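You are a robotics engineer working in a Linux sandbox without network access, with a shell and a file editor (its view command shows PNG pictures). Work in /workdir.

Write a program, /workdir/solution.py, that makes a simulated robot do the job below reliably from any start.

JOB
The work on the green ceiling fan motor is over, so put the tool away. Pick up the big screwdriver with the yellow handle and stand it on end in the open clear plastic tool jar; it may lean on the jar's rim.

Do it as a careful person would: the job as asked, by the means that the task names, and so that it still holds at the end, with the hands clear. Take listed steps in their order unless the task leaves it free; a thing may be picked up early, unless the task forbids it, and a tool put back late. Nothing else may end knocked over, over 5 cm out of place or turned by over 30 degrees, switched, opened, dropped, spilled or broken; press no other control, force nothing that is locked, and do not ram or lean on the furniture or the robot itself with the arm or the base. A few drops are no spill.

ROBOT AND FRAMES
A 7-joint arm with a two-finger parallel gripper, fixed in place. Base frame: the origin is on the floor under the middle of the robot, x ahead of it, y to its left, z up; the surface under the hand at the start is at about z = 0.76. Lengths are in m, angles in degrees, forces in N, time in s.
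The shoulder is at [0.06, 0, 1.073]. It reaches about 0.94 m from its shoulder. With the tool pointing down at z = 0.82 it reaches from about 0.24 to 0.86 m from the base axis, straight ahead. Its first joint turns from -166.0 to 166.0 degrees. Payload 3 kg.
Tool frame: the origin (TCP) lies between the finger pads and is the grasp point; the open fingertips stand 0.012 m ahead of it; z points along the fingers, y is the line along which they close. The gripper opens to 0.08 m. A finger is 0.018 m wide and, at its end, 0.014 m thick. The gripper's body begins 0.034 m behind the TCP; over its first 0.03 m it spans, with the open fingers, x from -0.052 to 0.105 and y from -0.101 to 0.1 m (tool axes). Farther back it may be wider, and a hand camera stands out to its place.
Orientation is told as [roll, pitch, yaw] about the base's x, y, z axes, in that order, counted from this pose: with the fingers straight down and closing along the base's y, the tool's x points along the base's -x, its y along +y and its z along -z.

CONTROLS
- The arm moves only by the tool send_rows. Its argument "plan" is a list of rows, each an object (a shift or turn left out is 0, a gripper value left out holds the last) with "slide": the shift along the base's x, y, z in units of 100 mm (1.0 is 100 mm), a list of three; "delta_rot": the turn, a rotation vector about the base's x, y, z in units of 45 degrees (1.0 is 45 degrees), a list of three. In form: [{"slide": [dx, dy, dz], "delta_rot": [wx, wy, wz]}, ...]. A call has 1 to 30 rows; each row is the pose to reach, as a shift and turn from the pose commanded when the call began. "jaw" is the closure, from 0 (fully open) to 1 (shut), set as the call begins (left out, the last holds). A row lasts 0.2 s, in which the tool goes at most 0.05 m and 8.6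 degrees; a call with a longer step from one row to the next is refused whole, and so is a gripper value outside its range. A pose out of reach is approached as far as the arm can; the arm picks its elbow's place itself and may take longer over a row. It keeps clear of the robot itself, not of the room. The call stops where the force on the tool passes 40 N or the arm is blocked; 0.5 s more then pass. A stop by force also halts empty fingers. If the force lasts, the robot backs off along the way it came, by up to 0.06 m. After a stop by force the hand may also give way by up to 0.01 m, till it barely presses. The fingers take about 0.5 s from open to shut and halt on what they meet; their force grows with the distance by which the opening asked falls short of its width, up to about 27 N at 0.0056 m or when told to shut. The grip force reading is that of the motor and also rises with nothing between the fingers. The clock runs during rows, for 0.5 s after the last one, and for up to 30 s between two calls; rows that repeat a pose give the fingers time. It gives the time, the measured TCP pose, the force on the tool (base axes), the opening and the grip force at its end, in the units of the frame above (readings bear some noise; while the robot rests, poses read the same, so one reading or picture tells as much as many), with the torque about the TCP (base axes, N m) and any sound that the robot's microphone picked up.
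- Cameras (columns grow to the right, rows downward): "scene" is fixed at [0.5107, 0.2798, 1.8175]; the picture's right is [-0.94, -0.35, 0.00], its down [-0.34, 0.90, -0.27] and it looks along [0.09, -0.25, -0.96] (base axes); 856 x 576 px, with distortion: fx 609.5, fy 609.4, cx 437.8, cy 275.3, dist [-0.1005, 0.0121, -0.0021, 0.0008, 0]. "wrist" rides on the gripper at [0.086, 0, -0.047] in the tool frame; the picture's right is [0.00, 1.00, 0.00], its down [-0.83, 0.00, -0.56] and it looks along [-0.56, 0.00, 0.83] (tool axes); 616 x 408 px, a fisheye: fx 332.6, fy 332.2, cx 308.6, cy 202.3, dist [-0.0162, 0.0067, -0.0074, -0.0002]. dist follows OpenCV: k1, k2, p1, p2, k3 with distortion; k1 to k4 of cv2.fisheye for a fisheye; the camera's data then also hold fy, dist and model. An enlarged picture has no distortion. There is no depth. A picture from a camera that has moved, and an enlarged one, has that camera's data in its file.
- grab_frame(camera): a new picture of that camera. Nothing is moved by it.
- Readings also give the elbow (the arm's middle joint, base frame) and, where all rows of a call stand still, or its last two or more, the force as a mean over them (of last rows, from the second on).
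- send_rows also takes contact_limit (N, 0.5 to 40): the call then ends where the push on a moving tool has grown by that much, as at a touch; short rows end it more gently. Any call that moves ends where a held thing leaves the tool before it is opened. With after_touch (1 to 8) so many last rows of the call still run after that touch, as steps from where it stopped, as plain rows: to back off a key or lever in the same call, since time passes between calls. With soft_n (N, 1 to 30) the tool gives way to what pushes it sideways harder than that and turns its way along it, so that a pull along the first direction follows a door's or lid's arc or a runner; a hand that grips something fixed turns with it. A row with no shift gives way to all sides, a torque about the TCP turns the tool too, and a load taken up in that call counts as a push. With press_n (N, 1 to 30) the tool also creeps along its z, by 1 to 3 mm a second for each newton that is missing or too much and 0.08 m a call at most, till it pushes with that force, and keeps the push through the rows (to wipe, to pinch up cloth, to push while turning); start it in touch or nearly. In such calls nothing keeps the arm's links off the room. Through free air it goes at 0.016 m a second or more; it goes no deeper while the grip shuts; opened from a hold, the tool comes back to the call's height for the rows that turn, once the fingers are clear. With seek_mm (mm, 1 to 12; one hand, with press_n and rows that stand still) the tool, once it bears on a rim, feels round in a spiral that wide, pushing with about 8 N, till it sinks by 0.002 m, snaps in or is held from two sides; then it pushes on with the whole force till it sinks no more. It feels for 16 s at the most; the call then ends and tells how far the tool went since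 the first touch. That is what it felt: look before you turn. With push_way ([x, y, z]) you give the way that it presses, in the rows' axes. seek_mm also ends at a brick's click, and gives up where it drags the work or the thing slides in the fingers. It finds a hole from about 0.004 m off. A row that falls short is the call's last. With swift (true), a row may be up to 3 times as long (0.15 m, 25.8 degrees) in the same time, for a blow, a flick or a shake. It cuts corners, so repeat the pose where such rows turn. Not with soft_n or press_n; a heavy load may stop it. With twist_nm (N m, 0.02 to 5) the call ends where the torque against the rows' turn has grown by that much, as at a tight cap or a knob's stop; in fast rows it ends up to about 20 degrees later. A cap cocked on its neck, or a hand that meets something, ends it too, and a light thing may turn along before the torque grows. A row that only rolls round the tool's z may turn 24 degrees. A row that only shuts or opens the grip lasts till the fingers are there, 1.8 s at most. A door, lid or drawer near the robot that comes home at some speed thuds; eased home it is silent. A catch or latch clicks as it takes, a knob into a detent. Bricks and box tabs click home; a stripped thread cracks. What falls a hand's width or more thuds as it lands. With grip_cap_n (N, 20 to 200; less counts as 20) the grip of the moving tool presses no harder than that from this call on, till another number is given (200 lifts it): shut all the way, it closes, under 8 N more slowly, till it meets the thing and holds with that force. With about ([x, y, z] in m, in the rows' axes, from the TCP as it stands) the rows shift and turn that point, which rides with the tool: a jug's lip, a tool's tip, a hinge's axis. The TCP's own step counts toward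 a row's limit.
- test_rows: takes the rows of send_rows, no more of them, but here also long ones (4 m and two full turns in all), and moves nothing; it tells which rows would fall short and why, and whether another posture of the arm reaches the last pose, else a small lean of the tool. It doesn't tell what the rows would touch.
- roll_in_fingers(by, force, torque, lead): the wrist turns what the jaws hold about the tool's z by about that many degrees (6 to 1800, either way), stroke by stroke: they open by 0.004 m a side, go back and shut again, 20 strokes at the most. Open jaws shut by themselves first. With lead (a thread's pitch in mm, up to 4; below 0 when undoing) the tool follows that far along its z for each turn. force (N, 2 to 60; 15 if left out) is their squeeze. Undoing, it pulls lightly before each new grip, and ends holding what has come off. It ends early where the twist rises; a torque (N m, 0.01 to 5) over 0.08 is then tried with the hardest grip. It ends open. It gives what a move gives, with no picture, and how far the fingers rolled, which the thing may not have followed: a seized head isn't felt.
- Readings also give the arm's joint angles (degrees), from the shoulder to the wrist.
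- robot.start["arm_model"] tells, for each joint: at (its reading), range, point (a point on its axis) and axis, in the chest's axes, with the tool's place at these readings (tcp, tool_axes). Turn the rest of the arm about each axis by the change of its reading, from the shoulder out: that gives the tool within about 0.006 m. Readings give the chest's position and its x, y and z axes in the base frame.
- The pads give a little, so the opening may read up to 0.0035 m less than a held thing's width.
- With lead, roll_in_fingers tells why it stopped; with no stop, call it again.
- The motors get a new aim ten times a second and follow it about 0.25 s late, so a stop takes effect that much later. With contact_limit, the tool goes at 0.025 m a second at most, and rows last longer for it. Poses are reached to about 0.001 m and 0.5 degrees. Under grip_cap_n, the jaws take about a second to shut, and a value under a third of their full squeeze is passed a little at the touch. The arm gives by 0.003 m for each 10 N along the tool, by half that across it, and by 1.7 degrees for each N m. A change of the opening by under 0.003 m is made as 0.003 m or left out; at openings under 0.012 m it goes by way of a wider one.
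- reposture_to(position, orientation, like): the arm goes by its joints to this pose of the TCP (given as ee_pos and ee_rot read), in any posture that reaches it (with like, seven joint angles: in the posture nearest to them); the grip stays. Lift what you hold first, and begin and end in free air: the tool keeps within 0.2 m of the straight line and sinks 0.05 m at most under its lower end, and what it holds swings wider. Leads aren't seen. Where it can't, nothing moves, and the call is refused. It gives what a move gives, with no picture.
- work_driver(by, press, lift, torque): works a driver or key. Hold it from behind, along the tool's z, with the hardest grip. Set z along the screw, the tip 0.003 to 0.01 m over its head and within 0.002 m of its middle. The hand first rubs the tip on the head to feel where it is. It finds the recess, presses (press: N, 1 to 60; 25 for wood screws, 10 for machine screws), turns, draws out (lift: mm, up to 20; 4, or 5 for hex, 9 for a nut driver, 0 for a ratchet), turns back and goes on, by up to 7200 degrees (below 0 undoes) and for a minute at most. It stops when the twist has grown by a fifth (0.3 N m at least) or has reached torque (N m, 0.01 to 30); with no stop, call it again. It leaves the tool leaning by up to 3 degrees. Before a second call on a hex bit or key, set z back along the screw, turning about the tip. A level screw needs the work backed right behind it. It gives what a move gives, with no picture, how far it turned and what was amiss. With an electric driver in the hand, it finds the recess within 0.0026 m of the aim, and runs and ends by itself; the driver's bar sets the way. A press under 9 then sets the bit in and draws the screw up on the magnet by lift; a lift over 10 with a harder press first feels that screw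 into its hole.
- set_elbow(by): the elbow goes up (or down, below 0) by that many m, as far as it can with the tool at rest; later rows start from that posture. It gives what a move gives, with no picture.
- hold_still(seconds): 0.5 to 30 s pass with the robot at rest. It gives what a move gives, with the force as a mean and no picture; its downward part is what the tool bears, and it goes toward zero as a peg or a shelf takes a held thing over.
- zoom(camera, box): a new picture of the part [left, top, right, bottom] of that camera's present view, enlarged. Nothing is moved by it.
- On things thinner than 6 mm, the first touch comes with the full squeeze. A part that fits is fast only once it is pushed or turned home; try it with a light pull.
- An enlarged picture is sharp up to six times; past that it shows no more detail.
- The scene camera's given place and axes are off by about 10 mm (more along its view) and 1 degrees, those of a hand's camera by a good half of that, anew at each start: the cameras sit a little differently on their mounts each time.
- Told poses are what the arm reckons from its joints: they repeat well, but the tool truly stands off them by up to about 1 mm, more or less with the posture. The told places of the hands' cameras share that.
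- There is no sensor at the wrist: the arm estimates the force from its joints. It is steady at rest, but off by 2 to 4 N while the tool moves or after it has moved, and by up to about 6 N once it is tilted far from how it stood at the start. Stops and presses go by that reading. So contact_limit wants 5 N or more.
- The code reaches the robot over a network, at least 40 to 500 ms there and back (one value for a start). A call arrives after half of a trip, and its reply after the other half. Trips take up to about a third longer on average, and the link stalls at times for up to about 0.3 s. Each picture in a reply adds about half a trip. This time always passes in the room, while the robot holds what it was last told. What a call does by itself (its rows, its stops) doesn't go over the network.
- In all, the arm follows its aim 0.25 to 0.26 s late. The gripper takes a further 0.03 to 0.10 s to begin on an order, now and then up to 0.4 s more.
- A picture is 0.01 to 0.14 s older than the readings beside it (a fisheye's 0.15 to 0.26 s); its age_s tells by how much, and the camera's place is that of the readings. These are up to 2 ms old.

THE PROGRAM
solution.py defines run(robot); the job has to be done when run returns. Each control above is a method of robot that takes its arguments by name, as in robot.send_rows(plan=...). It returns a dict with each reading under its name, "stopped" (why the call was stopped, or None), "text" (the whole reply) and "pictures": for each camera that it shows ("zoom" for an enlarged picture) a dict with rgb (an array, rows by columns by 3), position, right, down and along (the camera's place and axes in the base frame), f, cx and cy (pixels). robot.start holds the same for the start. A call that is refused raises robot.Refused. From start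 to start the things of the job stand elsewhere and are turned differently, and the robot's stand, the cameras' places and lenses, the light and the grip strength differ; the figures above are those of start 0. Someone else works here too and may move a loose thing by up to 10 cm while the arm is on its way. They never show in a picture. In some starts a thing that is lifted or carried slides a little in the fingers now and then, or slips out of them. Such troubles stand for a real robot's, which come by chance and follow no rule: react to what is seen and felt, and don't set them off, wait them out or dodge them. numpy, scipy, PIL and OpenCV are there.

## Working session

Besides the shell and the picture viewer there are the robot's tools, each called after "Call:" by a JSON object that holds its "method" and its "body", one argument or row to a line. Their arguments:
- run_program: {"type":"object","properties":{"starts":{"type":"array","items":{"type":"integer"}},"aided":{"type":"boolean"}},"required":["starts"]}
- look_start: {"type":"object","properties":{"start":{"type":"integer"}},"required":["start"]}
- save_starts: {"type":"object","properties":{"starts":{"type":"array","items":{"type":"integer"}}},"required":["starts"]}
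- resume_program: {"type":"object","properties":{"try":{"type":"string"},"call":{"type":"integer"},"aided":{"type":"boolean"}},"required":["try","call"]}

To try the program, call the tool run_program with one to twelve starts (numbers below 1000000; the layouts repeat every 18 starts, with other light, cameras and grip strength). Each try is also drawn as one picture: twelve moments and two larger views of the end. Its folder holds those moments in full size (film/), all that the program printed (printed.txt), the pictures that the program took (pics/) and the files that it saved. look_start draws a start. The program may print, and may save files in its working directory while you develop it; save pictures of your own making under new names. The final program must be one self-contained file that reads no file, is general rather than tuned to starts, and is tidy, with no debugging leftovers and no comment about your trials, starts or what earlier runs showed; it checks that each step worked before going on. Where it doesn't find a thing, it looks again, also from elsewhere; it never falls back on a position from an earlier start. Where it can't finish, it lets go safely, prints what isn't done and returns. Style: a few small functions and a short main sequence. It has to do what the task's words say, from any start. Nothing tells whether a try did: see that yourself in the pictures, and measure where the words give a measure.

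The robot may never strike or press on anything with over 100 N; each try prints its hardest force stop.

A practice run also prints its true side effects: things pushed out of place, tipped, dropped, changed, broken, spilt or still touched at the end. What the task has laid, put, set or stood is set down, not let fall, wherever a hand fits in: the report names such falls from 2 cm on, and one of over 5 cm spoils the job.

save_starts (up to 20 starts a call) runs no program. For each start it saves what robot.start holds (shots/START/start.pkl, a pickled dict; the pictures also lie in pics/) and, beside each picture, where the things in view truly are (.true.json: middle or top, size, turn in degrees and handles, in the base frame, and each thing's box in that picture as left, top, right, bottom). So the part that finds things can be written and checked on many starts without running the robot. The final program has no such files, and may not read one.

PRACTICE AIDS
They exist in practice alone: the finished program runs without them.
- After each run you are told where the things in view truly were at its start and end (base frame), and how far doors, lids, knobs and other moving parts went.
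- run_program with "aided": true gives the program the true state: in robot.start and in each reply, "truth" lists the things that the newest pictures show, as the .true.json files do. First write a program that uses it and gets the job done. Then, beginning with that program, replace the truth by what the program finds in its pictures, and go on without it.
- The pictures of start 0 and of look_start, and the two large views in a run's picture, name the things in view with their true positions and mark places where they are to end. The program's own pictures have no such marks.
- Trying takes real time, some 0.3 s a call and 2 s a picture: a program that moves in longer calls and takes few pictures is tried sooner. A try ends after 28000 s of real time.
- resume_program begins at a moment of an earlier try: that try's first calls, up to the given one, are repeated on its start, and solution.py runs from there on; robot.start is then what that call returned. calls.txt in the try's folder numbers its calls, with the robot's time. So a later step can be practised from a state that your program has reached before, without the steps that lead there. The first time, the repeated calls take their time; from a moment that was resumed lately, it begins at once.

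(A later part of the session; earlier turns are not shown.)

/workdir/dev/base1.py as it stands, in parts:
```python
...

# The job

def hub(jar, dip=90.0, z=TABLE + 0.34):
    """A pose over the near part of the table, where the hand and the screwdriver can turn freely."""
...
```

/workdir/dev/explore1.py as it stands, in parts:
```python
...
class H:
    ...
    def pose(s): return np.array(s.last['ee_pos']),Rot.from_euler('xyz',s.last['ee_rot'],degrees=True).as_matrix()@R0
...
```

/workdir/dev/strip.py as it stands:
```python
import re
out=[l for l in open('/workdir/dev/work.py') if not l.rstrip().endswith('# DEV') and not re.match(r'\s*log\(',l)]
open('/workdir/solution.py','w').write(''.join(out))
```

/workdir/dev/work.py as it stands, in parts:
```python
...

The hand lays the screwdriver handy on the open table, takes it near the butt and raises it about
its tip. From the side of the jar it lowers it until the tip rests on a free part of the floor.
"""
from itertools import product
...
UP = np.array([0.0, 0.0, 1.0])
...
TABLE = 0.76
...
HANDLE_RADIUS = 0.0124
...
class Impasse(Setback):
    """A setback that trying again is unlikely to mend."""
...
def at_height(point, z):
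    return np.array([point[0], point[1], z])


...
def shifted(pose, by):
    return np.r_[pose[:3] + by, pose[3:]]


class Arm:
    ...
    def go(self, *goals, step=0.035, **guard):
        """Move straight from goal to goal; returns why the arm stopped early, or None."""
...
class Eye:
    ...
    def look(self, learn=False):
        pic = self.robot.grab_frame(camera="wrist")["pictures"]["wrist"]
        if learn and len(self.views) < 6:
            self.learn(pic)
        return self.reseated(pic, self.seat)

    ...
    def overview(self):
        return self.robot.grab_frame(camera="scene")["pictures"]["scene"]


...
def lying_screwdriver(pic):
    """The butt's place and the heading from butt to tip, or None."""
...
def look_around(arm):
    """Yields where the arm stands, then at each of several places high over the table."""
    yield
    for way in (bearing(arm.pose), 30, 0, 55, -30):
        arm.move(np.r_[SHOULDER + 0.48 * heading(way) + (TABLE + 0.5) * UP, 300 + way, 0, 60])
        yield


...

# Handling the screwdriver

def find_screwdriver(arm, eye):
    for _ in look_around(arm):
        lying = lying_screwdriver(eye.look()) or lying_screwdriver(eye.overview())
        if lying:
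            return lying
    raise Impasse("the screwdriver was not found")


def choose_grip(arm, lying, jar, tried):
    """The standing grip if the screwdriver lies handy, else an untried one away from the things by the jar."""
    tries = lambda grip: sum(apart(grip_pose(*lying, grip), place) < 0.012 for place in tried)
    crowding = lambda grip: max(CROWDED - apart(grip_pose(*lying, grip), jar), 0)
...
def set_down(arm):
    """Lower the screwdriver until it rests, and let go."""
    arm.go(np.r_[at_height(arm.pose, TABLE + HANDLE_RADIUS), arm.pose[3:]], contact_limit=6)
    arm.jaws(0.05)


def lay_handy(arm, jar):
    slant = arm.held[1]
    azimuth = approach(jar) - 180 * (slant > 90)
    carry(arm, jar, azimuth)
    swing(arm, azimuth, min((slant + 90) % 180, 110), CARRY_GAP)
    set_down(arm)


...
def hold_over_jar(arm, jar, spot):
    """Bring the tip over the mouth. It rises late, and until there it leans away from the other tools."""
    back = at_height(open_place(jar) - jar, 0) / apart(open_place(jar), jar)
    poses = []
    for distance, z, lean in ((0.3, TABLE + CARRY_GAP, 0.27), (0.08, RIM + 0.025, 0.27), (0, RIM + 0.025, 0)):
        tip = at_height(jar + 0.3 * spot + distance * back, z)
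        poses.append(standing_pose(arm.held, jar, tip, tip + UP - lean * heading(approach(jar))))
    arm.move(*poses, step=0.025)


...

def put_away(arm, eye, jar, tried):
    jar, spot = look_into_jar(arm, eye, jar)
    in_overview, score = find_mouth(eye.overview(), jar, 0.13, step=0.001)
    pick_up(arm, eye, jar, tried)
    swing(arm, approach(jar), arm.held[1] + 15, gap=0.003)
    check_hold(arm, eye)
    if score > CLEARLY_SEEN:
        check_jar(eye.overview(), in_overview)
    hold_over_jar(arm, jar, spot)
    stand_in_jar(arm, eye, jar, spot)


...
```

```bash
cd /workdir && sed -n 11,19p /tmp/l.txt | cut -c1-250; echo; for f in runs/03[234]_*/log.txt; do grep -H -B2 "passed its limit" $f | cut -c1-230; done; echo; grep -h -B1 -E "^jaws \S+ 0.05 " runs/033_*/log.txt | grep ^go | cut -c1-200 | sed -E 's/q \[[^]]*\]//'
```

```text
go 39.2 [  0.6069   0.2785   0.7734 115.9008   0.      90.    ] [-0.      0.0004  0.      0.2992  0.2     0.    ] w 0.045 F [0.5, 2.1, 0.0] q [15.0, 39.2, 11.8, 110.9, -14.2, 31.5, 100.1] None
jaws 40.5 0 0.0228 22.7 [0.4, 1.4, -0.1] None
go 46.4 [  0.5314   0.2263   0.8084 235.8963   0.      90.    ] [-0.0002  0.0003  0.     -0.0959  0.1    -0.2   ] w 0.0228 F [-1.4, 1.5, -0.9] q [-13.6, 29.6, 36.0, 130.2, -35.7, 30.1, -5.2] None
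go 49.8 [  0.5866   0.2224   0.8084 297.3639   0.      90.    ] [ 0.0002  0.0002  0.0002 -0.1639  0.      0.1   ] w 0.0228 F [-1.1, 1.4, -2.5] q [-22.7, 40.5, 44.8, 119.0, -45.8, 39.4, -64.4] None
go 51.2 [  0.5866   0.2224   0.8084 297.3639   0.      90.    ] [-0.0001  0.0003  0.      0.1361  0.      0.1   ] w 0.0228 F [-0.5, 0.2, -0.8] q [-22.7, 40.5, 44.8, 119.0, -45.8, 39.4, -64.6] None
go 53.8 [  0.5866   0.2224   0.7724 297.3639   0.      90.    ] [0.0004 0.0003 0.0005 0.1361 0.     0.    ] w 0.0228 F [-0.3, 1.1, 0.6] q [-19.4, 44.4, 40.5, 117.4, -49.4, 36.8, -62.4] None
jaws 55.0 0.05 0.0495 0.0 [-0.2, 0.6, -0.5] stopped in row 1: the force on the tool passed its limit at 40 N (the readings are from after the stop); the commanded pose is now the measured one
go 57.5 [  0.5866   0.2224   1.01   297.3639   0.      90.    ] [-0.0005 -0.0001 -0.0006  0.1361  0.      0.    ] w 0.0498 F [-1.0, 1.4, -2.4] q [-41.1, 19.0, 67.9, 117.6, -21.1, 56.8, -80.0] None
jaws 58.8 0.08 0.0798 0.0 [-0.8, 0.5, -1.6] None

runs/032_start147/log.txt-go 323.9 [  0.5732   0.2519   0.8084 300.6106   0.      90.    ] [-0.0001  0.0002 -0.0004 -0.3105 -0.1     0.1   ] w 0.0224 F [-1.1, -0.9, -0.2] q [5.5, 30.7, 19.6, 121.4, -19.4, 30.9, -80.9] None
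runs/032_start147/log.txt-go 326.4 [  0.5732   0.2519   0.7724 300.6106   0.      90.    ] [ 0.0003  0.0005  0.0005  0.0892 -0.1    -0.1   ] w 0.0224 F [0.0, -1.5, 3.4] q [7.4, 35.4, 17.3, 119.9, -22.0, 27.7, -79.4] None
runs/032_start147/log.txt:jaws 327.6 0.05 0.049 0.8 [0.0, -1.0, 0.1] stopped in row 1: the force on the tool passed its limit at 40 N (the readings are from after the stop); the commanded pose is now the measured one
runs/034_start157/log.txt-go 51.2 [  0.5866   0.2224   0.8084 297.3639   0.      90.    ] [-0.0001  0.0003  0.      0.1361  0.      0.1   ] w 0.0228 F [-0.5, 0.2, -0.8] q [-22.7, 40.5, 44.8, 119.0, -45.8, 39.4, -64.6] None
runs/034_start157/log.txt-go 53.8 [  0.5866   0.2224   0.7724 297.3639   0.      90.    ] [0.0004 0.0003 0.0005 0.1361 0.     0.    ] w 0.0228 F [-0.3, 1.1, 0.6] q [-19.4, 44.4, 40.5, 117.4, -49.4, 36.8, -62.4] None
runs/034_start157/log.txt:jaws 55.0 0.05 0.0495 0.0 [-0.2, 0.6, -0.5] stopped in row 1: the force on the tool passed its limit at 40 N (the readings are from after the stop); the commanded pose is now the measured one

go 35.8 [  0.5715   0.2553   0.7724 300.9959   0.      90.    ] [-0.0002 -0.      0.001   0.2039 -0.1    -0.1   ] w 0.0226 F [-1.6, 0.5, 1.9]  None
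go 39.8 [  0.5718   0.2546   0.7724 120.9206   0.      90.    ] [ 0.0001 -0.0004  0.0011  0.1796 -0.1     0.1   ] w 0.0226 F [0.3, -2.0, -0.8]  stopped in
go 53.4 [  0.5866   0.2224   0.7724 297.3639   0.      90.    ] [ 0.0004  0.0005  0.0006  0.1359 -0.1    -0.1   ] w 0.0225 F [1.1, 0.7, 2.5]  None
go 53.7 [  0.5722   0.2538   0.7724 300.8284   0.      90.    ] [-0.0002 -0.0001  0.0009 -0.0284  0.1     0.    ] w 0.0223 F [0.8, 0.0, 0.1]  stopped in 
go 49.3 [  0.5714   0.2554   0.7724 301.0025   0.      90.    ] [ 0.0004  0.      0.0007 -0.0025  0.      0.    ] w 0.0225 F [0.6, 0.4, 1.9]  stopped in
go 40.8 [  0.5728   0.2527   0.7724 300.7045   0.      90.    ] [-0.0003  0.0002  0.0011  0.1955  0.      0.1   ] w 0.0225 F [-0.2, -0.5, 0.7]  stopped in 
go 42.5 [  0.5999   0.1878   0.7724 293.6519   0.      90.    ] [-0.0001  0.0002  0.0012  0.1481  0.     -0.1   ] w 0.0224 F [0.8, 0.0, 1.4]  stopped in 
go 101.7 [  0.5708   0.2566   0.7724 301.1398   0.      90.    ] [-0.0001 -0.0003  0.0002 -0.1398 -0.      0.1   ] w 0.0224 F [-0.4, -1.5, 0.4]  None
go 46.4 [  0.5535   0.2886   0.7724 304.786    0.      90.    ] [-0.0003  0.0006  0.0012  0.014   0.     -0.1   ] w 0.0228 F [-1.8, 0.4, 1.3]  stopped in 
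go 59.9 [  0.5726   0.2531   0.7724 300.7519   0.      90.    ] [ 0.0003 -0.0001  0.0013 -0.2519  0.      0.2   ] w 0.0228 F [-0.2, 1.7, 2.5]  stopped in r
go 38.4 [  0.5712   0.2559   0.7724 301.0646   0.      90.    ] [ 0.0002  0.0001  0.0005 -0.0646  0.2     0.    ] w 0.0225 F [0.1, 1.4, 1.8]  None
```

```bash
cd /workdir && python3 - <<'P'
s=open('dev/work.py').read()
def rep(old,new):
    global s
    assert s.count(old)==1, old
    s=s.replace(old,new)
rep('''    """Lower the screwdriver until it rests, and let go."""
    arm.go(np.r_[at_height(arm.pose, TABLE + HANDLE_RADIUS), arm.pose[3:]], contact_limit=6)
''','''    """Lower the screwdriver until it touches, ease the fingertips off the table, and let go."""
    arm.go(np.r_[at_height(arm.pose, TABLE + HANDLE_RADIUS), arm.pose[3:]], contact_limit=6)
    arm.go(shifted(arm.pose, 0.0015 * UP))
''')
rep('''def lay_handy(arm, jar):
''','''def lay_handy(arm, jar):
    """Lay the screwdriver on the open place, turned for the standing grip."""
''')
rep('''"""Bring the tip over the mouth. It rises late, and until there it leans away from the other tools."""''',
    '''"""Bring the tip over the mouth; on the way the screwdriver leans away from the other tools."""''')
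rep('''def put_away(arm, eye, jar, tried):
''','''def put_away(arm, eye, jar, tried):
    """One attempt at the whole job."""
''')
rep('''The hand lays the screwdriver handy on the open table, takes it near the butt and raises it about
its tip. From the side of the jar it lowers it until the tip rests on a free part of the floor.
''','''The hand turns the screwdriver on the open table, takes it near the butt and raises it about its
tip. It then lowers it into the jar until the tip rests on a free part of the jar's floor.
''')
rep('''# Handling the screwdriver

def find_screwdriver(arm, eye):
    for _ in look_around(arm):
        lying = lying_screwdriver(eye.look()) or lying_screwdriver(eye.overview())
        if lying:
            return lying
    raise Impasse("the screwdriver was not found")


''','''def find_screwdriver(arm, eye):
    for _ in look_around(arm):
        lying = lying_screwdriver(eye.look()) or lying_screwdriver(eye.overview())
        if lying:
            return lying
    raise Impasse("the screwdriver was not found")


# Handling the screwdriver

''')
rep('''def put_away(arm''','''# The job

def put_away(arm''')
open('dev/work.py','w').write(s)
P
python3 dev/strip.py && python3 - <<'P'
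import ast,re
s=open('/workdir/solution.py').read(); t=ast.parse(s)
names=[n.name for n in ast.walk(t) if isinstance(n,(ast.FunctionDef,ast.ClassDef))]+[x.id for n in t.body if isinstance(n,ast.Assign) for x in n.targets]
print('unused:',[n for n in names if len(re.findall(r'\b'+n+r'\b',s))<2])
print('debug:',re.findall(r'.*(?:\blog\(|open\(|DEV|truth).*',s))
print(max(map(len,s.split('\n'))),len(s.split('\n')))
P
md5sum solution.py; cp solution.py dev/final_1.py
```

```text
unused: ['run']
debug: ['    return np.log(rgb.mean(axis=2, dtype=np.float32) + 10)', '    warmth = blur(np.log((rgb[..., 0] + 20.0) / (rgb[..., 2] + 20.0)), 1.5)', '    shades = blur(np.log(rgb + 10.0), 1)']
120 747
ae402ca52b87a33df8b4e345aa6ddf25  solution.py
```

Call:
{"method": "run_program", "body": {
  "starts": [200,201,202,203,204,205,206,207,208,209,210,211]
}}

```text
start 200: the program ran to its end; ended at 202 s after 137 calls; force stops 0; side effects: none; picture: runs/035_start200/film.png
truly, at the start (base frame, m): yellow screwdriver middle [0.622, 0.338, 0.772], turned -81.0 degrees; plastic jar middle [0.815, 0.117, 0.85], turned -90.0 degrees
truly, at the end (base frame, m): yellow screwdriver middle [0.819, 0.112, 0.876], turned 65.0 degrees; plastic jar middle [0.816, 0.117, 0.85], turned -90.0 degrees; green screwdriver middle [0.825, 0.119, 0.814], turned 103.0 degrees; small screwdriver middle [0.792, 0.298, 0.765], turned 64.0 degrees; centre punch middle [0.81, 0.115, 0.802], turned 104.0 degrees; cover screw middle [0.892, 0.358, 0.801], turned -90.0 degrees; big spanner middle [0.796, 0.197, 0.766], turned -177.0 degrees; small spanner middle [0.831, 0.235, 0.762], turned 138.0 degrees; blue pliers middle [0.671, 0.122, 0.766], turned -159.0 degrees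; brown wire middle [0.885, 0.466, 0.828]; old bearing middle [0.782, 0.125, 0.769], turned -90.0 degrees; yellow wire middle [0.893, 0.467, 0.828]; blue pliers handle middle [0.686, 0.11, 0.766], turned to 0.0 degrees (shut 0.0, open 32.0); ring spanner middle [0.884, 0.241, 0.767], turned -62.0 degrees; wire connector middle [0.785, 0.095, 0.772], turned -90.0 degrees; hex screw middle [0.897, 0.332, 0.764], turned 145.0 degrees
truly, parts that move: blue pliers handle turns from 0 (shut) to 32 (open) degrees: 0 at the start, 0 to 0 on the way, 0 at the end; red pliers handle turns from 0 (shut) to 32 (open) degrees: -0 at the start, -0 to -0 on the way, -0 at the end; green motor shaft turns from 0 (shut) to 360 (open) degrees: -0 at the start, -0 to -0 on the way, -0 at the end
Setback: a move was cut short (stopped in row 7: the held thing left the tool; the commanded pose is now the measured one)
Setback: a move was cut short (stopped in row 7: the held thing left the tool; the commanded pose is now the measured one)
Setback: a move was cut short (stopped in row 7: the held thing left the tool; the commanded pose is now the measured one)
The screwdriver stands in the jar.

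start 201: the program ran to its end; ended at 332 s after 163 calls; force stops 0; side effects: none; picture: runs/035_start201/film.png
truly, at the start (base frame, m): yellow screwdriver middle [0.697, 0.404, 0.772], turned -65.0 degrees; plastic jar middle [0.865, 0.067, 0.85], turned -90.0 degrees
truly, at the end (base frame, m): yellow screwdriver middle [0.871, 0.063, 0.875], turned 71.0 degrees; plastic jar middle [0.866, 0.067, 0.85], turned -90.0 degrees; green screwdriver middle [0.875, 0.07, 0.814], turned 103.0 degrees; small screwdriver middle [0.842, 0.248, 0.765], turned 64.0 degrees; centre punch middle [0.86, 0.065, 0.802], turned 104.0 degrees; big spanner middle [0.846, 0.147, 0.766], turned -177.0 degrees; cover screw middle [0.942, 0.308, 0.801], turned -90.0 degrees; small spanner middle [0.881, 0.185, 0.762], turned 138.0 degrees; blue pliers middle [0.721, 0.072, 0.766], turned -159.0 degrees; old bearing middle [0.832, 0.075, 0.769], turned -90.0 degrees; blue pliers handle middle [0.736, 0.06, 0.766], turned to 0.0 degrees (shut 0.0, open 32.0); ring spanner middle [0.934, 0.191, 0.767], turned -62.0 degrees; cover screw middle [0.871, 0.437, 0.801], turned -90.0 degrees; wire connector middle [0.836, 0.045, 0.772], turned -90.0 degrees; hex screw middle [0.947, 0.282, 0.764], turned 145.0 degrees; red pliers middle [0.71, 0.02, 0.77], turned -179.0 degrees
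truly, parts that move: blue pliers handle turns from 0 (shut) to 32 (open) degrees: 0 at the start, 0 to 0 on the way, 0 at the end; red pliers handle turns from 0 (shut) to 32 (open) degrees: -0 at the start, -0 to -0 on the way, -0 at the end; green motor shaft turns from 0 (shut) to 360 (open) degrees: -0 at the start, -0 to -0 on the way, -0 at the end
Setback: a move was cut short (stopped in row 7: the held thing left the tool; the commanded pose is now the measured one)
Setback: a move was cut short (stopped in row 10: the held thing left the tool; the commanded pose is now the measured one)
Setback: a move was cut short (stopped in row 7: the held thing left the tool; the commanded pose is now the measured one)
Setback: a move was cut short (stopped in row 10: the held thing left the tool; the commanded pose is now the measured one)
The screwdriver stands in the jar.

start 202: the program ran to its end; ended at 107 s after 69 calls; force stops 0; side effects: none; picture: runs/035_start202/film.png
truly, at the start (base frame, m): yellow screwdriver middle [0.529, 0.309, 0.772], turned -141.0 degrees; plastic jar middle [0.815, 0.067, 0.85], turned -90.0 degrees
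truly, at the end (base frame, m): yellow screwdriver middle [0.819, 0.063, 0.874], turned 66.0 degrees; plastic jar middle [0.816, 0.067, 0.85], turned -90.0 degrees; small screwdriver middle [0.792, 0.248, 0.765], turned 64.0 degrees; green screwdriver middle [0.825, 0.069, 0.814], turned 103.0 degrees; cover screw middle [0.892, 0.308, 0.801], turned -90.0 degrees; centre punch middle [0.81, 0.065, 0.802], turned 104.0 degrees; big spanner middle [0.796, 0.147, 0.766], turned -177.0 degrees; small spanner middle [0.831, 0.185, 0.762], turned 138.0 degrees; brown wire middle [0.885, 0.416, 0.828]; yellow wire middle [0.893, 0.417, 0.828]; cover screw middle [0.821, 0.437, 0.801], turned -90.0 degrees; blue pliers middle [0.671, 0.072, 0.766], turned -159.0 degrees; ring spanner middle [0.884, 0.191, 0.767], turned -62.0 degrees; old bearing middle [0.782, 0.075, 0.769], turned -90.0 degrees; blue pliers handle middle [0.686, 0.06, 0.766], turned to 0.0 degrees (shut 0.0, open 32.0); hex screw middle [0.897, 0.282, 0.764], turned 145.0 degrees
truly, parts that move: blue pliers handle turns from 0 (shut) to 32 (open) degrees: 0 at the start, 0 to 0 on the way, 0 at the end; green motor shaft turns from 0 (shut) to 360 (open) degrees: -0 at the start, -0 to -0 on the way, -0 at the end; red pliers handle turns from 0 (shut) to 32 (open) degrees: -0 at the start, -0 to -0 on the way, -0 at the end
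Setback: a move was cut short (stopped in row 18: the held thing left the tool; the commanded pose is now the measured one)
The screwdriver stands in the jar.

start 203: the program ran to its end; ended at 120 s after 86 calls; force stops 0; side effects: none; picture: runs/035_start203/film.png
truly, at the start (base frame, m): yellow screwdriver middle [0.543, 0.331, 0.772], turned -176.0 degrees; plastic jar middle [0.815, 0.067, 0.85], turned -90.0 degrees
truly, at the end (base frame, m): yellow screwdriver middle [0.822, 0.062, 0.875], turned 76.0 degrees; plastic jar middle [0.816, 0.067, 0.85], turned -90.0 degrees; small screwdriver middle [0.792, 0.248, 0.765], turned 64.0 degrees; green screwdriver middle [0.825, 0.069, 0.814], turned 103.0 degrees; cover screw middle [0.892, 0.308, 0.801], turned -90.0 degrees; big spanner middle [0.796, 0.147, 0.766], turned -177.0 degrees; centre punch middle [0.81, 0.065, 0.802], turned 104.0 degrees; small spanner middle [0.831, 0.185, 0.762], turned 138.0 degrees; cover screw middle [0.821, 0.437, 0.801], turned -90.0 degrees; blue pliers middle [0.671, 0.072, 0.766], turned -159.0 degrees; ring spanner middle [0.884, 0.191, 0.767], turned -62.0 degrees; old bearing middle [0.782, 0.075, 0.769], turned -90.0 degrees; blue pliers handle middle [0.686, 0.06, 0.766], turned to 0.0 degrees (shut 0.0, open 32.0); green motor shaft middle [0.893, 0.392, 0.794], turned to -0.0 degrees (shut 0.0, open 360.0); hex screw middle [0.897, 0.282, 0.764], turned 145.0 degrees; green fan motor middle [0.893, 0.392, 0.79], turned -90.0 degrees
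truly, parts that move: blue pliers handle turns from 0 (shut) to 32 (open) degrees: 0 at the start, 0 to 0 on the way, 0 at the end; green motor shaft turns from 0 (shut) to 360 (open) degrees: -0 at the start, -0 to -0 on the way, -0 at the end; red pliers handle turns from 0 (shut) to 32 (open) degrees: -0 at the start, -0 to -0 on the way, -0 at the end
Setback: a move was cut short (stopped in row 5: the held thing left the tool; the commanded pose is now the measured one)
The screwdriver stands in the jar.

start 204: the program ran to its end; ended at 117 s after 63 calls; force stops 0; side effects: none; picture: runs/035_start204/film.png
truly, at the start (base frame, m): yellow screwdriver middle [0.611, 0.368, 0.772], turned -71.0 degrees; plastic jar middle [0.865, 0.067, 0.85], turned -90.0 degrees
truly, at the end (base frame, m): yellow screwdriver middle [0.872, 0.063, 0.875], turned 75.0 degrees; plastic jar middle [0.866, 0.067, 0.85], turned -90.0 degrees; small screwdriver middle [0.842, 0.248, 0.765], turned 64.0 degrees; green screwdriver middle [0.875, 0.069, 0.814], turned 103.0 degrees; centre punch middle [0.86, 0.065, 0.802], turned 104.0 degrees; big spanner middle [0.846, 0.147, 0.766], turned -177.0 degrees; cover screw middle [0.942, 0.308, 0.801], turned -90.0 degrees; small spanner middle [0.881, 0.185, 0.762], turned 138.0 degrees; blue pliers middle [0.721, 0.072, 0.766], turned -159.0 degrees; brown wire middle [0.935, 0.416, 0.828]; blue pliers handle middle [0.736, 0.06, 0.766], turned to 0.0 degrees (shut 0.0, open 32.0); old bearing middle [0.832, 0.075, 0.769], turned -90.0 degrees; cover screw middle [0.871, 0.437, 0.801], turned -90.0 degrees; yellow wire middle [0.943, 0.417, 0.828]; ring spanner middle [0.934, 0.191, 0.767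], turned -62.0 degrees; wire connector middle [0.836, 0.045, 0.772], turned -90.0 degrees
truly, parts that move: blue pliers handle turns from 0 (shut) to 32 (open) degrees: 0 at the start, 0 to 0 on the way, 0 at the end; red pliers handle turns from 0 (shut) to 32 (open) degrees: -0 at the start, -0 to -0 on the way, -0 at the end; green motor shaft turns from 0 (shut) to 360 (open) degrees: -0 at the start, -0 to -0 on the way, -0 at the end
The screwdriver stands in the jar.

start 205: the program ran to its end; ended at 149 s after 87 calls; force stops 0; side effects: none; picture: runs/035_start205/film.png
truly, at the start (base frame, m): yellow screwdriver middle [0.643, 0.349, 0.772], turned -43.0 degrees; plastic jar middle [0.865, 0.017, 0.85], turned -90.0 degrees; pry bar middle [0.608, -0.087, 0.767], turned -162.0 degrees
truly, at the end (base frame, m): yellow screwdriver middle [0.867, 0.014, 0.874], turned 64.0 degrees; plastic jar middle [0.866, 0.017, 0.85], turned -90.0 degrees; small screwdriver middle [0.842, 0.198, 0.765], turned 64.0 degrees; green screwdriver middle [0.875, 0.019, 0.814], turned 103.0 degrees; cover screw middle [0.942, 0.258, 0.801], turned -90.0 degrees; big spanner middle [0.846, 0.097, 0.766], turned -177.0 degrees; centre punch middle [0.86, 0.015, 0.802], turned 104.0 degrees; small spanner middle [0.881, 0.135, 0.762], turned 138.0 degrees; brown wire middle [0.935, 0.366, 0.828]; yellow wire middle [0.943, 0.367, 0.828]; cover screw middle [0.871, 0.387, 0.801], turned -90.0 degrees; blue pliers middle [0.721, 0.022, 0.766], turned -159.0 degrees; ring spanner middle [0.934, 0.141, 0.767], turned -62.0 degrees; old bearing middle [0.832, 0.025, 0.769], turned -90.0 degrees; blue pliers handle middle [0.736,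 0.01, 0.766], turned to 0.0 degrees (shut 0.0, open 32.0); hex screw middle [0.947, 0.232, 0.764], turned 145.0 degrees
truly, parts that move: blue pliers handle turns from 0 (shut) to 32 (open) degrees: 0 at the start, 0 to 0 on the way, 0 at the end; green motor shaft turns from 0 (shut) to 360 (open) degrees: -0 at the start, -0 to -0 on the way, -0 at the end; red pliers handle turns from 0 (shut) to 32 (open) degrees: -0 at the start, -0 to -0 on the way, -0 at the end
Setback: a move was cut short (stopped in row 8: the held thing left the tool; the commanded pose is now the measured one)
The screwdriver stands in the jar.

start 206: the program ran to its end; ended at 117 s after 61 calls; force stops 0; side effects: none; picture: runs/035_start206/film.png
truly, at the start (base frame, m): yellow screwdriver middle [0.535, 0.469, 0.772], turned 170.0 degrees; plastic jar middle [0.815, 0.067, 0.85], turned -90.0 degrees; pry bar middle [0.558, -0.038, 0.767], turned -162.0 degrees; red pliers handle middle [0.668, -0.003, 0.773], turned to -0.0 degrees (shut 0.0, open 32.0); red pliers middle [0.66, 0.02, 0.77], turned -179.0 degrees; blue pliers middle [0.671, 0.072, 0.766], turned -159.0 degrees; blue pliers handle middle [0.686, 0.06, 0.766], turned to 0.0 degrees (shut 0.0, open 32.0); green screwdriver middle [0.824, 0.069, 0.814], turned 103.0 degrees; centre punch middle [0.81, 0.065, 0.802], turned 104.0 degrees; blue stool middle [0.946, -0.147, 0.985], turned -75.0 degrees; wire connector middle [0.785, 0.045, 0.772], turned -90.0 degrees
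truly, at the end (base frame, m): yellow screwdriver middle [0.817, 0.063, 0.874], turned 62.0 degrees; plastic jar middle [0.815, 0.067, 0.85], turned -90.0 degrees; green screwdriver middle [0.825, 0.069, 0.814], turned 103.0 degrees; small screwdriver middle [0.792, 0.248, 0.765], turned 64.0 degrees; cover screw middle [0.892, 0.308, 0.801], turned -90.0 degrees; centre punch middle [0.81, 0.065, 0.802], turned 104.0 degrees; big spanner middle [0.796, 0.147, 0.766], turned -177.0 degrees; small spanner middle [0.831, 0.185, 0.762], turned 138.0 degrees; ring spanner middle [0.884, 0.191, 0.767], turned -62.0 degrees; cover screw middle [0.821, 0.437, 0.801], turned -90.0 degrees; old bearing middle [0.781, 0.075, 0.769], turned -90.0 degrees; blue pliers middle [0.671, 0.072, 0.766], turned -159.0 degrees; hex screw middle [0.897, 0.282, 0.764], turned 145.0 degrees; blue pliers handle middle [0.686, 0.06, 0.766], turned to 0.0 degrees (shut 0.0, open 32.0); small washer middle [0.897, 0.257, 0.761], turned -30.0 degrees; green motor shaft middle [0.893, 0.392, 0.794], turned to -0.0 degrees (shut 0.0, open 360.0)
truly, parts that move: red pliers handle turns from 0 (shut) to 32 (open) degrees: -0 at the start, -0 to -0 on the way, -0 at the end; blue pliers handle turns from 0 (shut) to 32 (open) degrees: 0 at the start, 0 to 0 on the way, 0 at the end; green motor shaft turns from 0 (shut) to 360 (open) degrees: -0 at the start, -0 to -0 on the way, -0 at the end
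The screwdriver stands in the jar.

start 207: the program ran to its end; ended at 182 s after 110 calls; force stops 0; side effects: none; picture: runs/035_start207/film.png
truly, at the start (base frame, m): yellow screwdriver middle [0.686, 0.39, 0.772], turned -97.0 degrees; plastic jar middle [0.815, 0.067, 0.85], turned -90.0 degrees
truly, at the end (base frame, m): yellow screwdriver middle [0.822, 0.062, 0.876], turned 70.0 degrees; plastic jar middle [0.816, 0.067, 0.85], turned -90.0 degrees; green screwdriver middle [0.825, 0.069, 0.814], turned 103.0 degrees; small screwdriver middle [0.792, 0.248, 0.765], turned 64.0 degrees; centre punch middle [0.81, 0.065, 0.802], turned 104.0 degrees; big spanner middle [0.796, 0.147, 0.766], turned -177.0 degrees; cover screw middle [0.892, 0.308, 0.801], turned -90.0 degrees; small spanner middle [0.831, 0.185, 0.762], turned 138.0 degrees; blue pliers middle [0.671, 0.072, 0.766], turned -159.0 degrees; brown wire middle [0.885, 0.416, 0.828]; old bearing middle [0.782, 0.075, 0.769], turned -90.0 degrees; blue pliers handle middle [0.686, 0.06, 0.766], turned to 0.0 degrees (shut 0.0, open 32.0); yellow wire middle [0.893, 0.417, 0.828]; ring spanner middle [0.884, 0.191, 0.767], turned -62.0 degrees; cover screw middle [0.821, 0.437, 0.801], turned -90.0 degrees; wire connector middle [0.785, 0.045, 0.772], turned -90.0 degrees
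truly, parts that move: blue pliers handle turns from 0 (shut) to 32 (open) degrees: 0 at the start, 0 to 0 on the way, 0 at the end; green motor shaft turns from 0 (shut) to 360 (open) degrees: -0 at the start, -0 to -0 on the way, -0 at the end; red pliers handle turns from 0 (shut) to 32 (open) degrees: -0 at the start, -0 to -0 on the way, -0 at the end
Setback: a move was cut short (stopped in row 23: the held thing left the tool; the commanded pose is now the measured one)
Setback: a move was cut short (stopped in row 8: the held thing left the tool; the commanded pose is now the measured one)
The screwdriver stands in the jar.

start 208: the program ran to its end; ended at 126 s after 64 calls; force stops 0; side effects: none; picture: runs/035_start208/film.png
truly, at the start (base frame, m): yellow screwdriver middle [0.639, 0.393, 0.772], turned -107.0 degrees; plastic jar middle [0.865, 0.117, 0.85], turned -90.0 degrees
truly, at the end (base frame, m): yellow screwdriver middle [0.871, 0.114, 0.874], turned 74.0 degrees; plastic jar middle [0.866, 0.117, 0.85], turned -90.0 degrees; green screwdriver middle [0.875, 0.119, 0.814], turned 103.0 degrees; small screwdriver middle [0.842, 0.298, 0.765], turned 64.0 degrees; centre punch middle [0.86, 0.115, 0.802], turned 104.0 degrees; big spanner middle [0.846, 0.197, 0.766], turned -177.0 degrees; cover screw middle [0.942, 0.358, 0.801], turned -90.0 degrees; small spanner middle [0.881, 0.235, 0.762], turned 138.0 degrees; blue pliers middle [0.721, 0.122, 0.766], turned -159.0 degrees; brown wire middle [0.935, 0.466, 0.828]; old bearing middle [0.832, 0.125, 0.769], turned -90.0 degrees; blue pliers handle middle [0.736, 0.11, 0.766], turned to 0.0 degrees (shut 0.0, open 32.0); yellow wire middle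 [0.943, 0.467, 0.828]; ring spanner middle [0.934, 0.241, 0.767], turned -62.0 degrees; cover screw middle [0.871, 0.487, 0.801], turned -90.0 degrees; wire connector middle [0.835, 0.095, 0.772], turned -90.0 degrees
truly, parts that move: blue pliers handle turns from 0 (shut) to 32 (open) degrees: 0 at the start, 0 to 0 on the way, 0 at the end; green motor shaft turns from 0 (shut) to 360 (open) degrees: -0 at the start, -0 to -0 on the way, -0 at the end; red pliers handle turns from 0 (shut) to 32 (open) degrees: -0 at the start, -0 to -0 on the way, -0 at the end
The screwdriver stands in the jar.

start 209: the program ran to its end; ended at 100 s after 61 calls; force stops 0; side effects: none; picture: runs/035_start209/film.png
truly, at the start (base frame, m): yellow screwdriver middle [0.546, 0.373, 0.772], turned -174.0 degrees; plastic jar middle [0.815, 0.067, 0.85], turned -90.0 degrees
truly, at the end (base frame, m): yellow screwdriver middle [0.823, 0.061, 0.876], turned 68.0 degrees; plastic jar middle [0.816, 0.067, 0.85], turned -90.0 degrees; green screwdriver middle [0.825, 0.069, 0.814], turned 103.0 degrees; small screwdriver middle [0.792, 0.248, 0.765], turned 64.0 degrees; cover screw middle [0.892, 0.308, 0.801], turned -90.0 degrees; centre punch middle [0.81, 0.065, 0.802], turned 104.0 degrees; big spanner middle [0.796, 0.147, 0.766], turned -177.0 degrees; small spanner middle [0.831, 0.185, 0.762], turned 138.0 degrees; cover screw middle [0.821, 0.437, 0.801], turned -90.0 degrees; ring spanner middle [0.884, 0.191, 0.767], turned -62.0 degrees; old bearing middle [0.782, 0.075, 0.769], turned -90.0 degrees; blue pliers middle [0.671, 0.072, 0.766], turned -159.0 degrees; hex screw middle [0.897, 0.282, 0.764], turned 145.0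 degrees; green motor shaft middle [0.893, 0.392, 0.794], turned to -0.0 degrees (shut 0.0, open 360.0); small washer middle [0.897, 0.257, 0.761], turned -30.0 degrees; green fan motor middle [0.893, 0.392, 0.79], turned -90.0 degrees
truly, parts that move: blue pliers handle turns from 0 (shut) to 32 (open) degrees: 0 at the start, 0 to 0 on the way, 0 at the end; green motor shaft turns from 0 (shut) to 360 (open) degrees: -0 at the start, -0 to -0 on the way, -0 at the end; red pliers handle turns from 0 (shut) to 32 (open) degrees: -0 at the start, -0 to -0 on the way, -0 at the end
The screwdriver stands in the jar.

start 210: the program ran to its end; ended at 151 s after 93 calls; force stops 0; side effects: none; picture: runs/035_start210/film.png
truly, at the start (base frame, m): yellow screwdriver middle [0.617, 0.369, 0.772], turned -92.0 degrees; plastic jar middle [0.815, 0.067, 0.85], turned -90.0 degrees
truly, at the end (base frame, m): yellow screwdriver middle [0.823, 0.063, 0.874], turned 77.0 degrees; plastic jar middle [0.816, 0.067, 0.85], turned -90.0 degrees; small screwdriver middle [0.792, 0.248, 0.765], turned 64.0 degrees; cover screw middle [0.892, 0.308, 0.801], turned -90.0 degrees; brown wire middle [0.885, 0.416, 0.828]; yellow wire middle [0.893, 0.417, 0.828]; green screwdriver middle [0.825, 0.069, 0.814], turned 103.0 degrees; big spanner middle [0.796, 0.147, 0.766], turned -177.0 degrees; small spanner middle [0.831, 0.185, 0.762], turned 138.0 degrees; centre punch middle [0.81, 0.065, 0.802], turned 104.0 degrees; green motor shaft middle [0.893, 0.392, 0.794], turned to -0.0 degrees (shut 0.0, open 360.0); green fan motor middle [0.893, 0.392, 0.79], turned -90.0 degrees; ring spanner middle [0.884, 0.191, 0.767], turned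 -62.0 degrees; terminal block middle [0.882, 0.46, 0.821], turned 154.0 degrees; hex screw middle [0.897, 0.282, 0.764], turned 145.0 degrees; cream wire middle [0.935, 0.436, 0.832]
truly, parts that move: green motor shaft turns from 0 (shut) to 360 (open) degrees: -0 at the start, -0 to -0 on the way, -0 at the end; blue pliers handle turns from 0 (shut) to 32 (open) degrees: 0 at the start, 0 to 0 on the way, 0 at the end; red pliers handle turns from 0 (shut) to 32 (open) degrees: -0 at the start, -0 to -0 on the way, -0 at the end
Setback: a move was cut short (stopped in row 22: the held thing left the tool; the commanded pose is now the measured one)
Setback: a move was cut short (stopped in row 14: the held thing left the tool; the commanded pose is now the measured one)
The screwdriver stands in the jar.

start 211: the program ran to its end; ended at 98 s after 63 calls; force stops 0; side effects: none; picture: runs/035_start211/film.png
truly, at the start (base frame, m): yellow screwdriver middle [0.629, 0.231, 0.772], turned -64.0 degrees; plastic jar middle [0.815, 0.017, 0.85], turned -90.0 degrees
truly, at the end (base frame, m): yellow screwdriver middle [0.82, 0.013, 0.875], turned 71.0 degrees; plastic jar middle [0.815, 0.017, 0.85], turned -90.0 degrees; green screwdriver middle [0.825, 0.019, 0.814], turned 103.0 degrees; small screwdriver middle [0.792, 0.198, 0.765], turned 64.0 degrees; cover screw middle [0.892, 0.258, 0.801], turned -90.0 degrees; centre punch middle [0.81, 0.015, 0.802], turned 104.0 degrees; big spanner middle [0.796, 0.097, 0.766], turned -177.0 degrees; brown wire middle [0.885, 0.366, 0.828]; small spanner middle [0.831, 0.135, 0.762], turned 138.0 degrees; yellow wire middle [0.893, 0.367, 0.828]; cover screw middle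 [0.821, 0.387, 0.801], turned -90.0 degrees; ring spanner middle [0.884, 0.141, 0.767], turned -62.0 degrees; old bearing middle [0.782, 0.025, 0.769], turned -90.0 degrees; blue pliers middle [0.671, 0.022, 0.766], turned -159.0 degrees; hex screw middle [0.897, 0.232, 0.764], turned 145.0 degrees; green motor shaft middle [0.893, 0.342, 0.794], turned to -0.0 degrees (shut 0.0, open 360.0)
truly, parts that move: blue pliers handle turns from 0 (shut) to 32 (open) degrees: 0 at the start, 0 to 0 on the way, 0 at the end; green motor shaft turns from 0 (shut) to 360 (open) degrees: -0 at the start, -0 to -0 on the way, -0 at the end; red pliers handle turns from 0 (shut) to 32 (open) degrees: -0 at the start, -0 to -0 on the way, -0 at the end
The screwdriver stands in the jar.
```

```bash
cd /workdir && md5sum solution.py dev/final_1.py && wc -l solution.py && ls runs | tail -14 && ls runs/035_start201
```

```text
ae402ca52b87a33df8b4e345aa6ddf25  solution.py
ae402ca52b87a33df8b4e345aa6ddf25  dev/final_1.py
746 solution.py
034_start161
034_start165
035_start200
035_start201
035_start202
035_start203
035_start204
035_start205
035_start206
035_start207
035_start208
035_start209
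035_start210
035_start211
calls.txt
film
film.png
pics
printed.txt
solution.py
```

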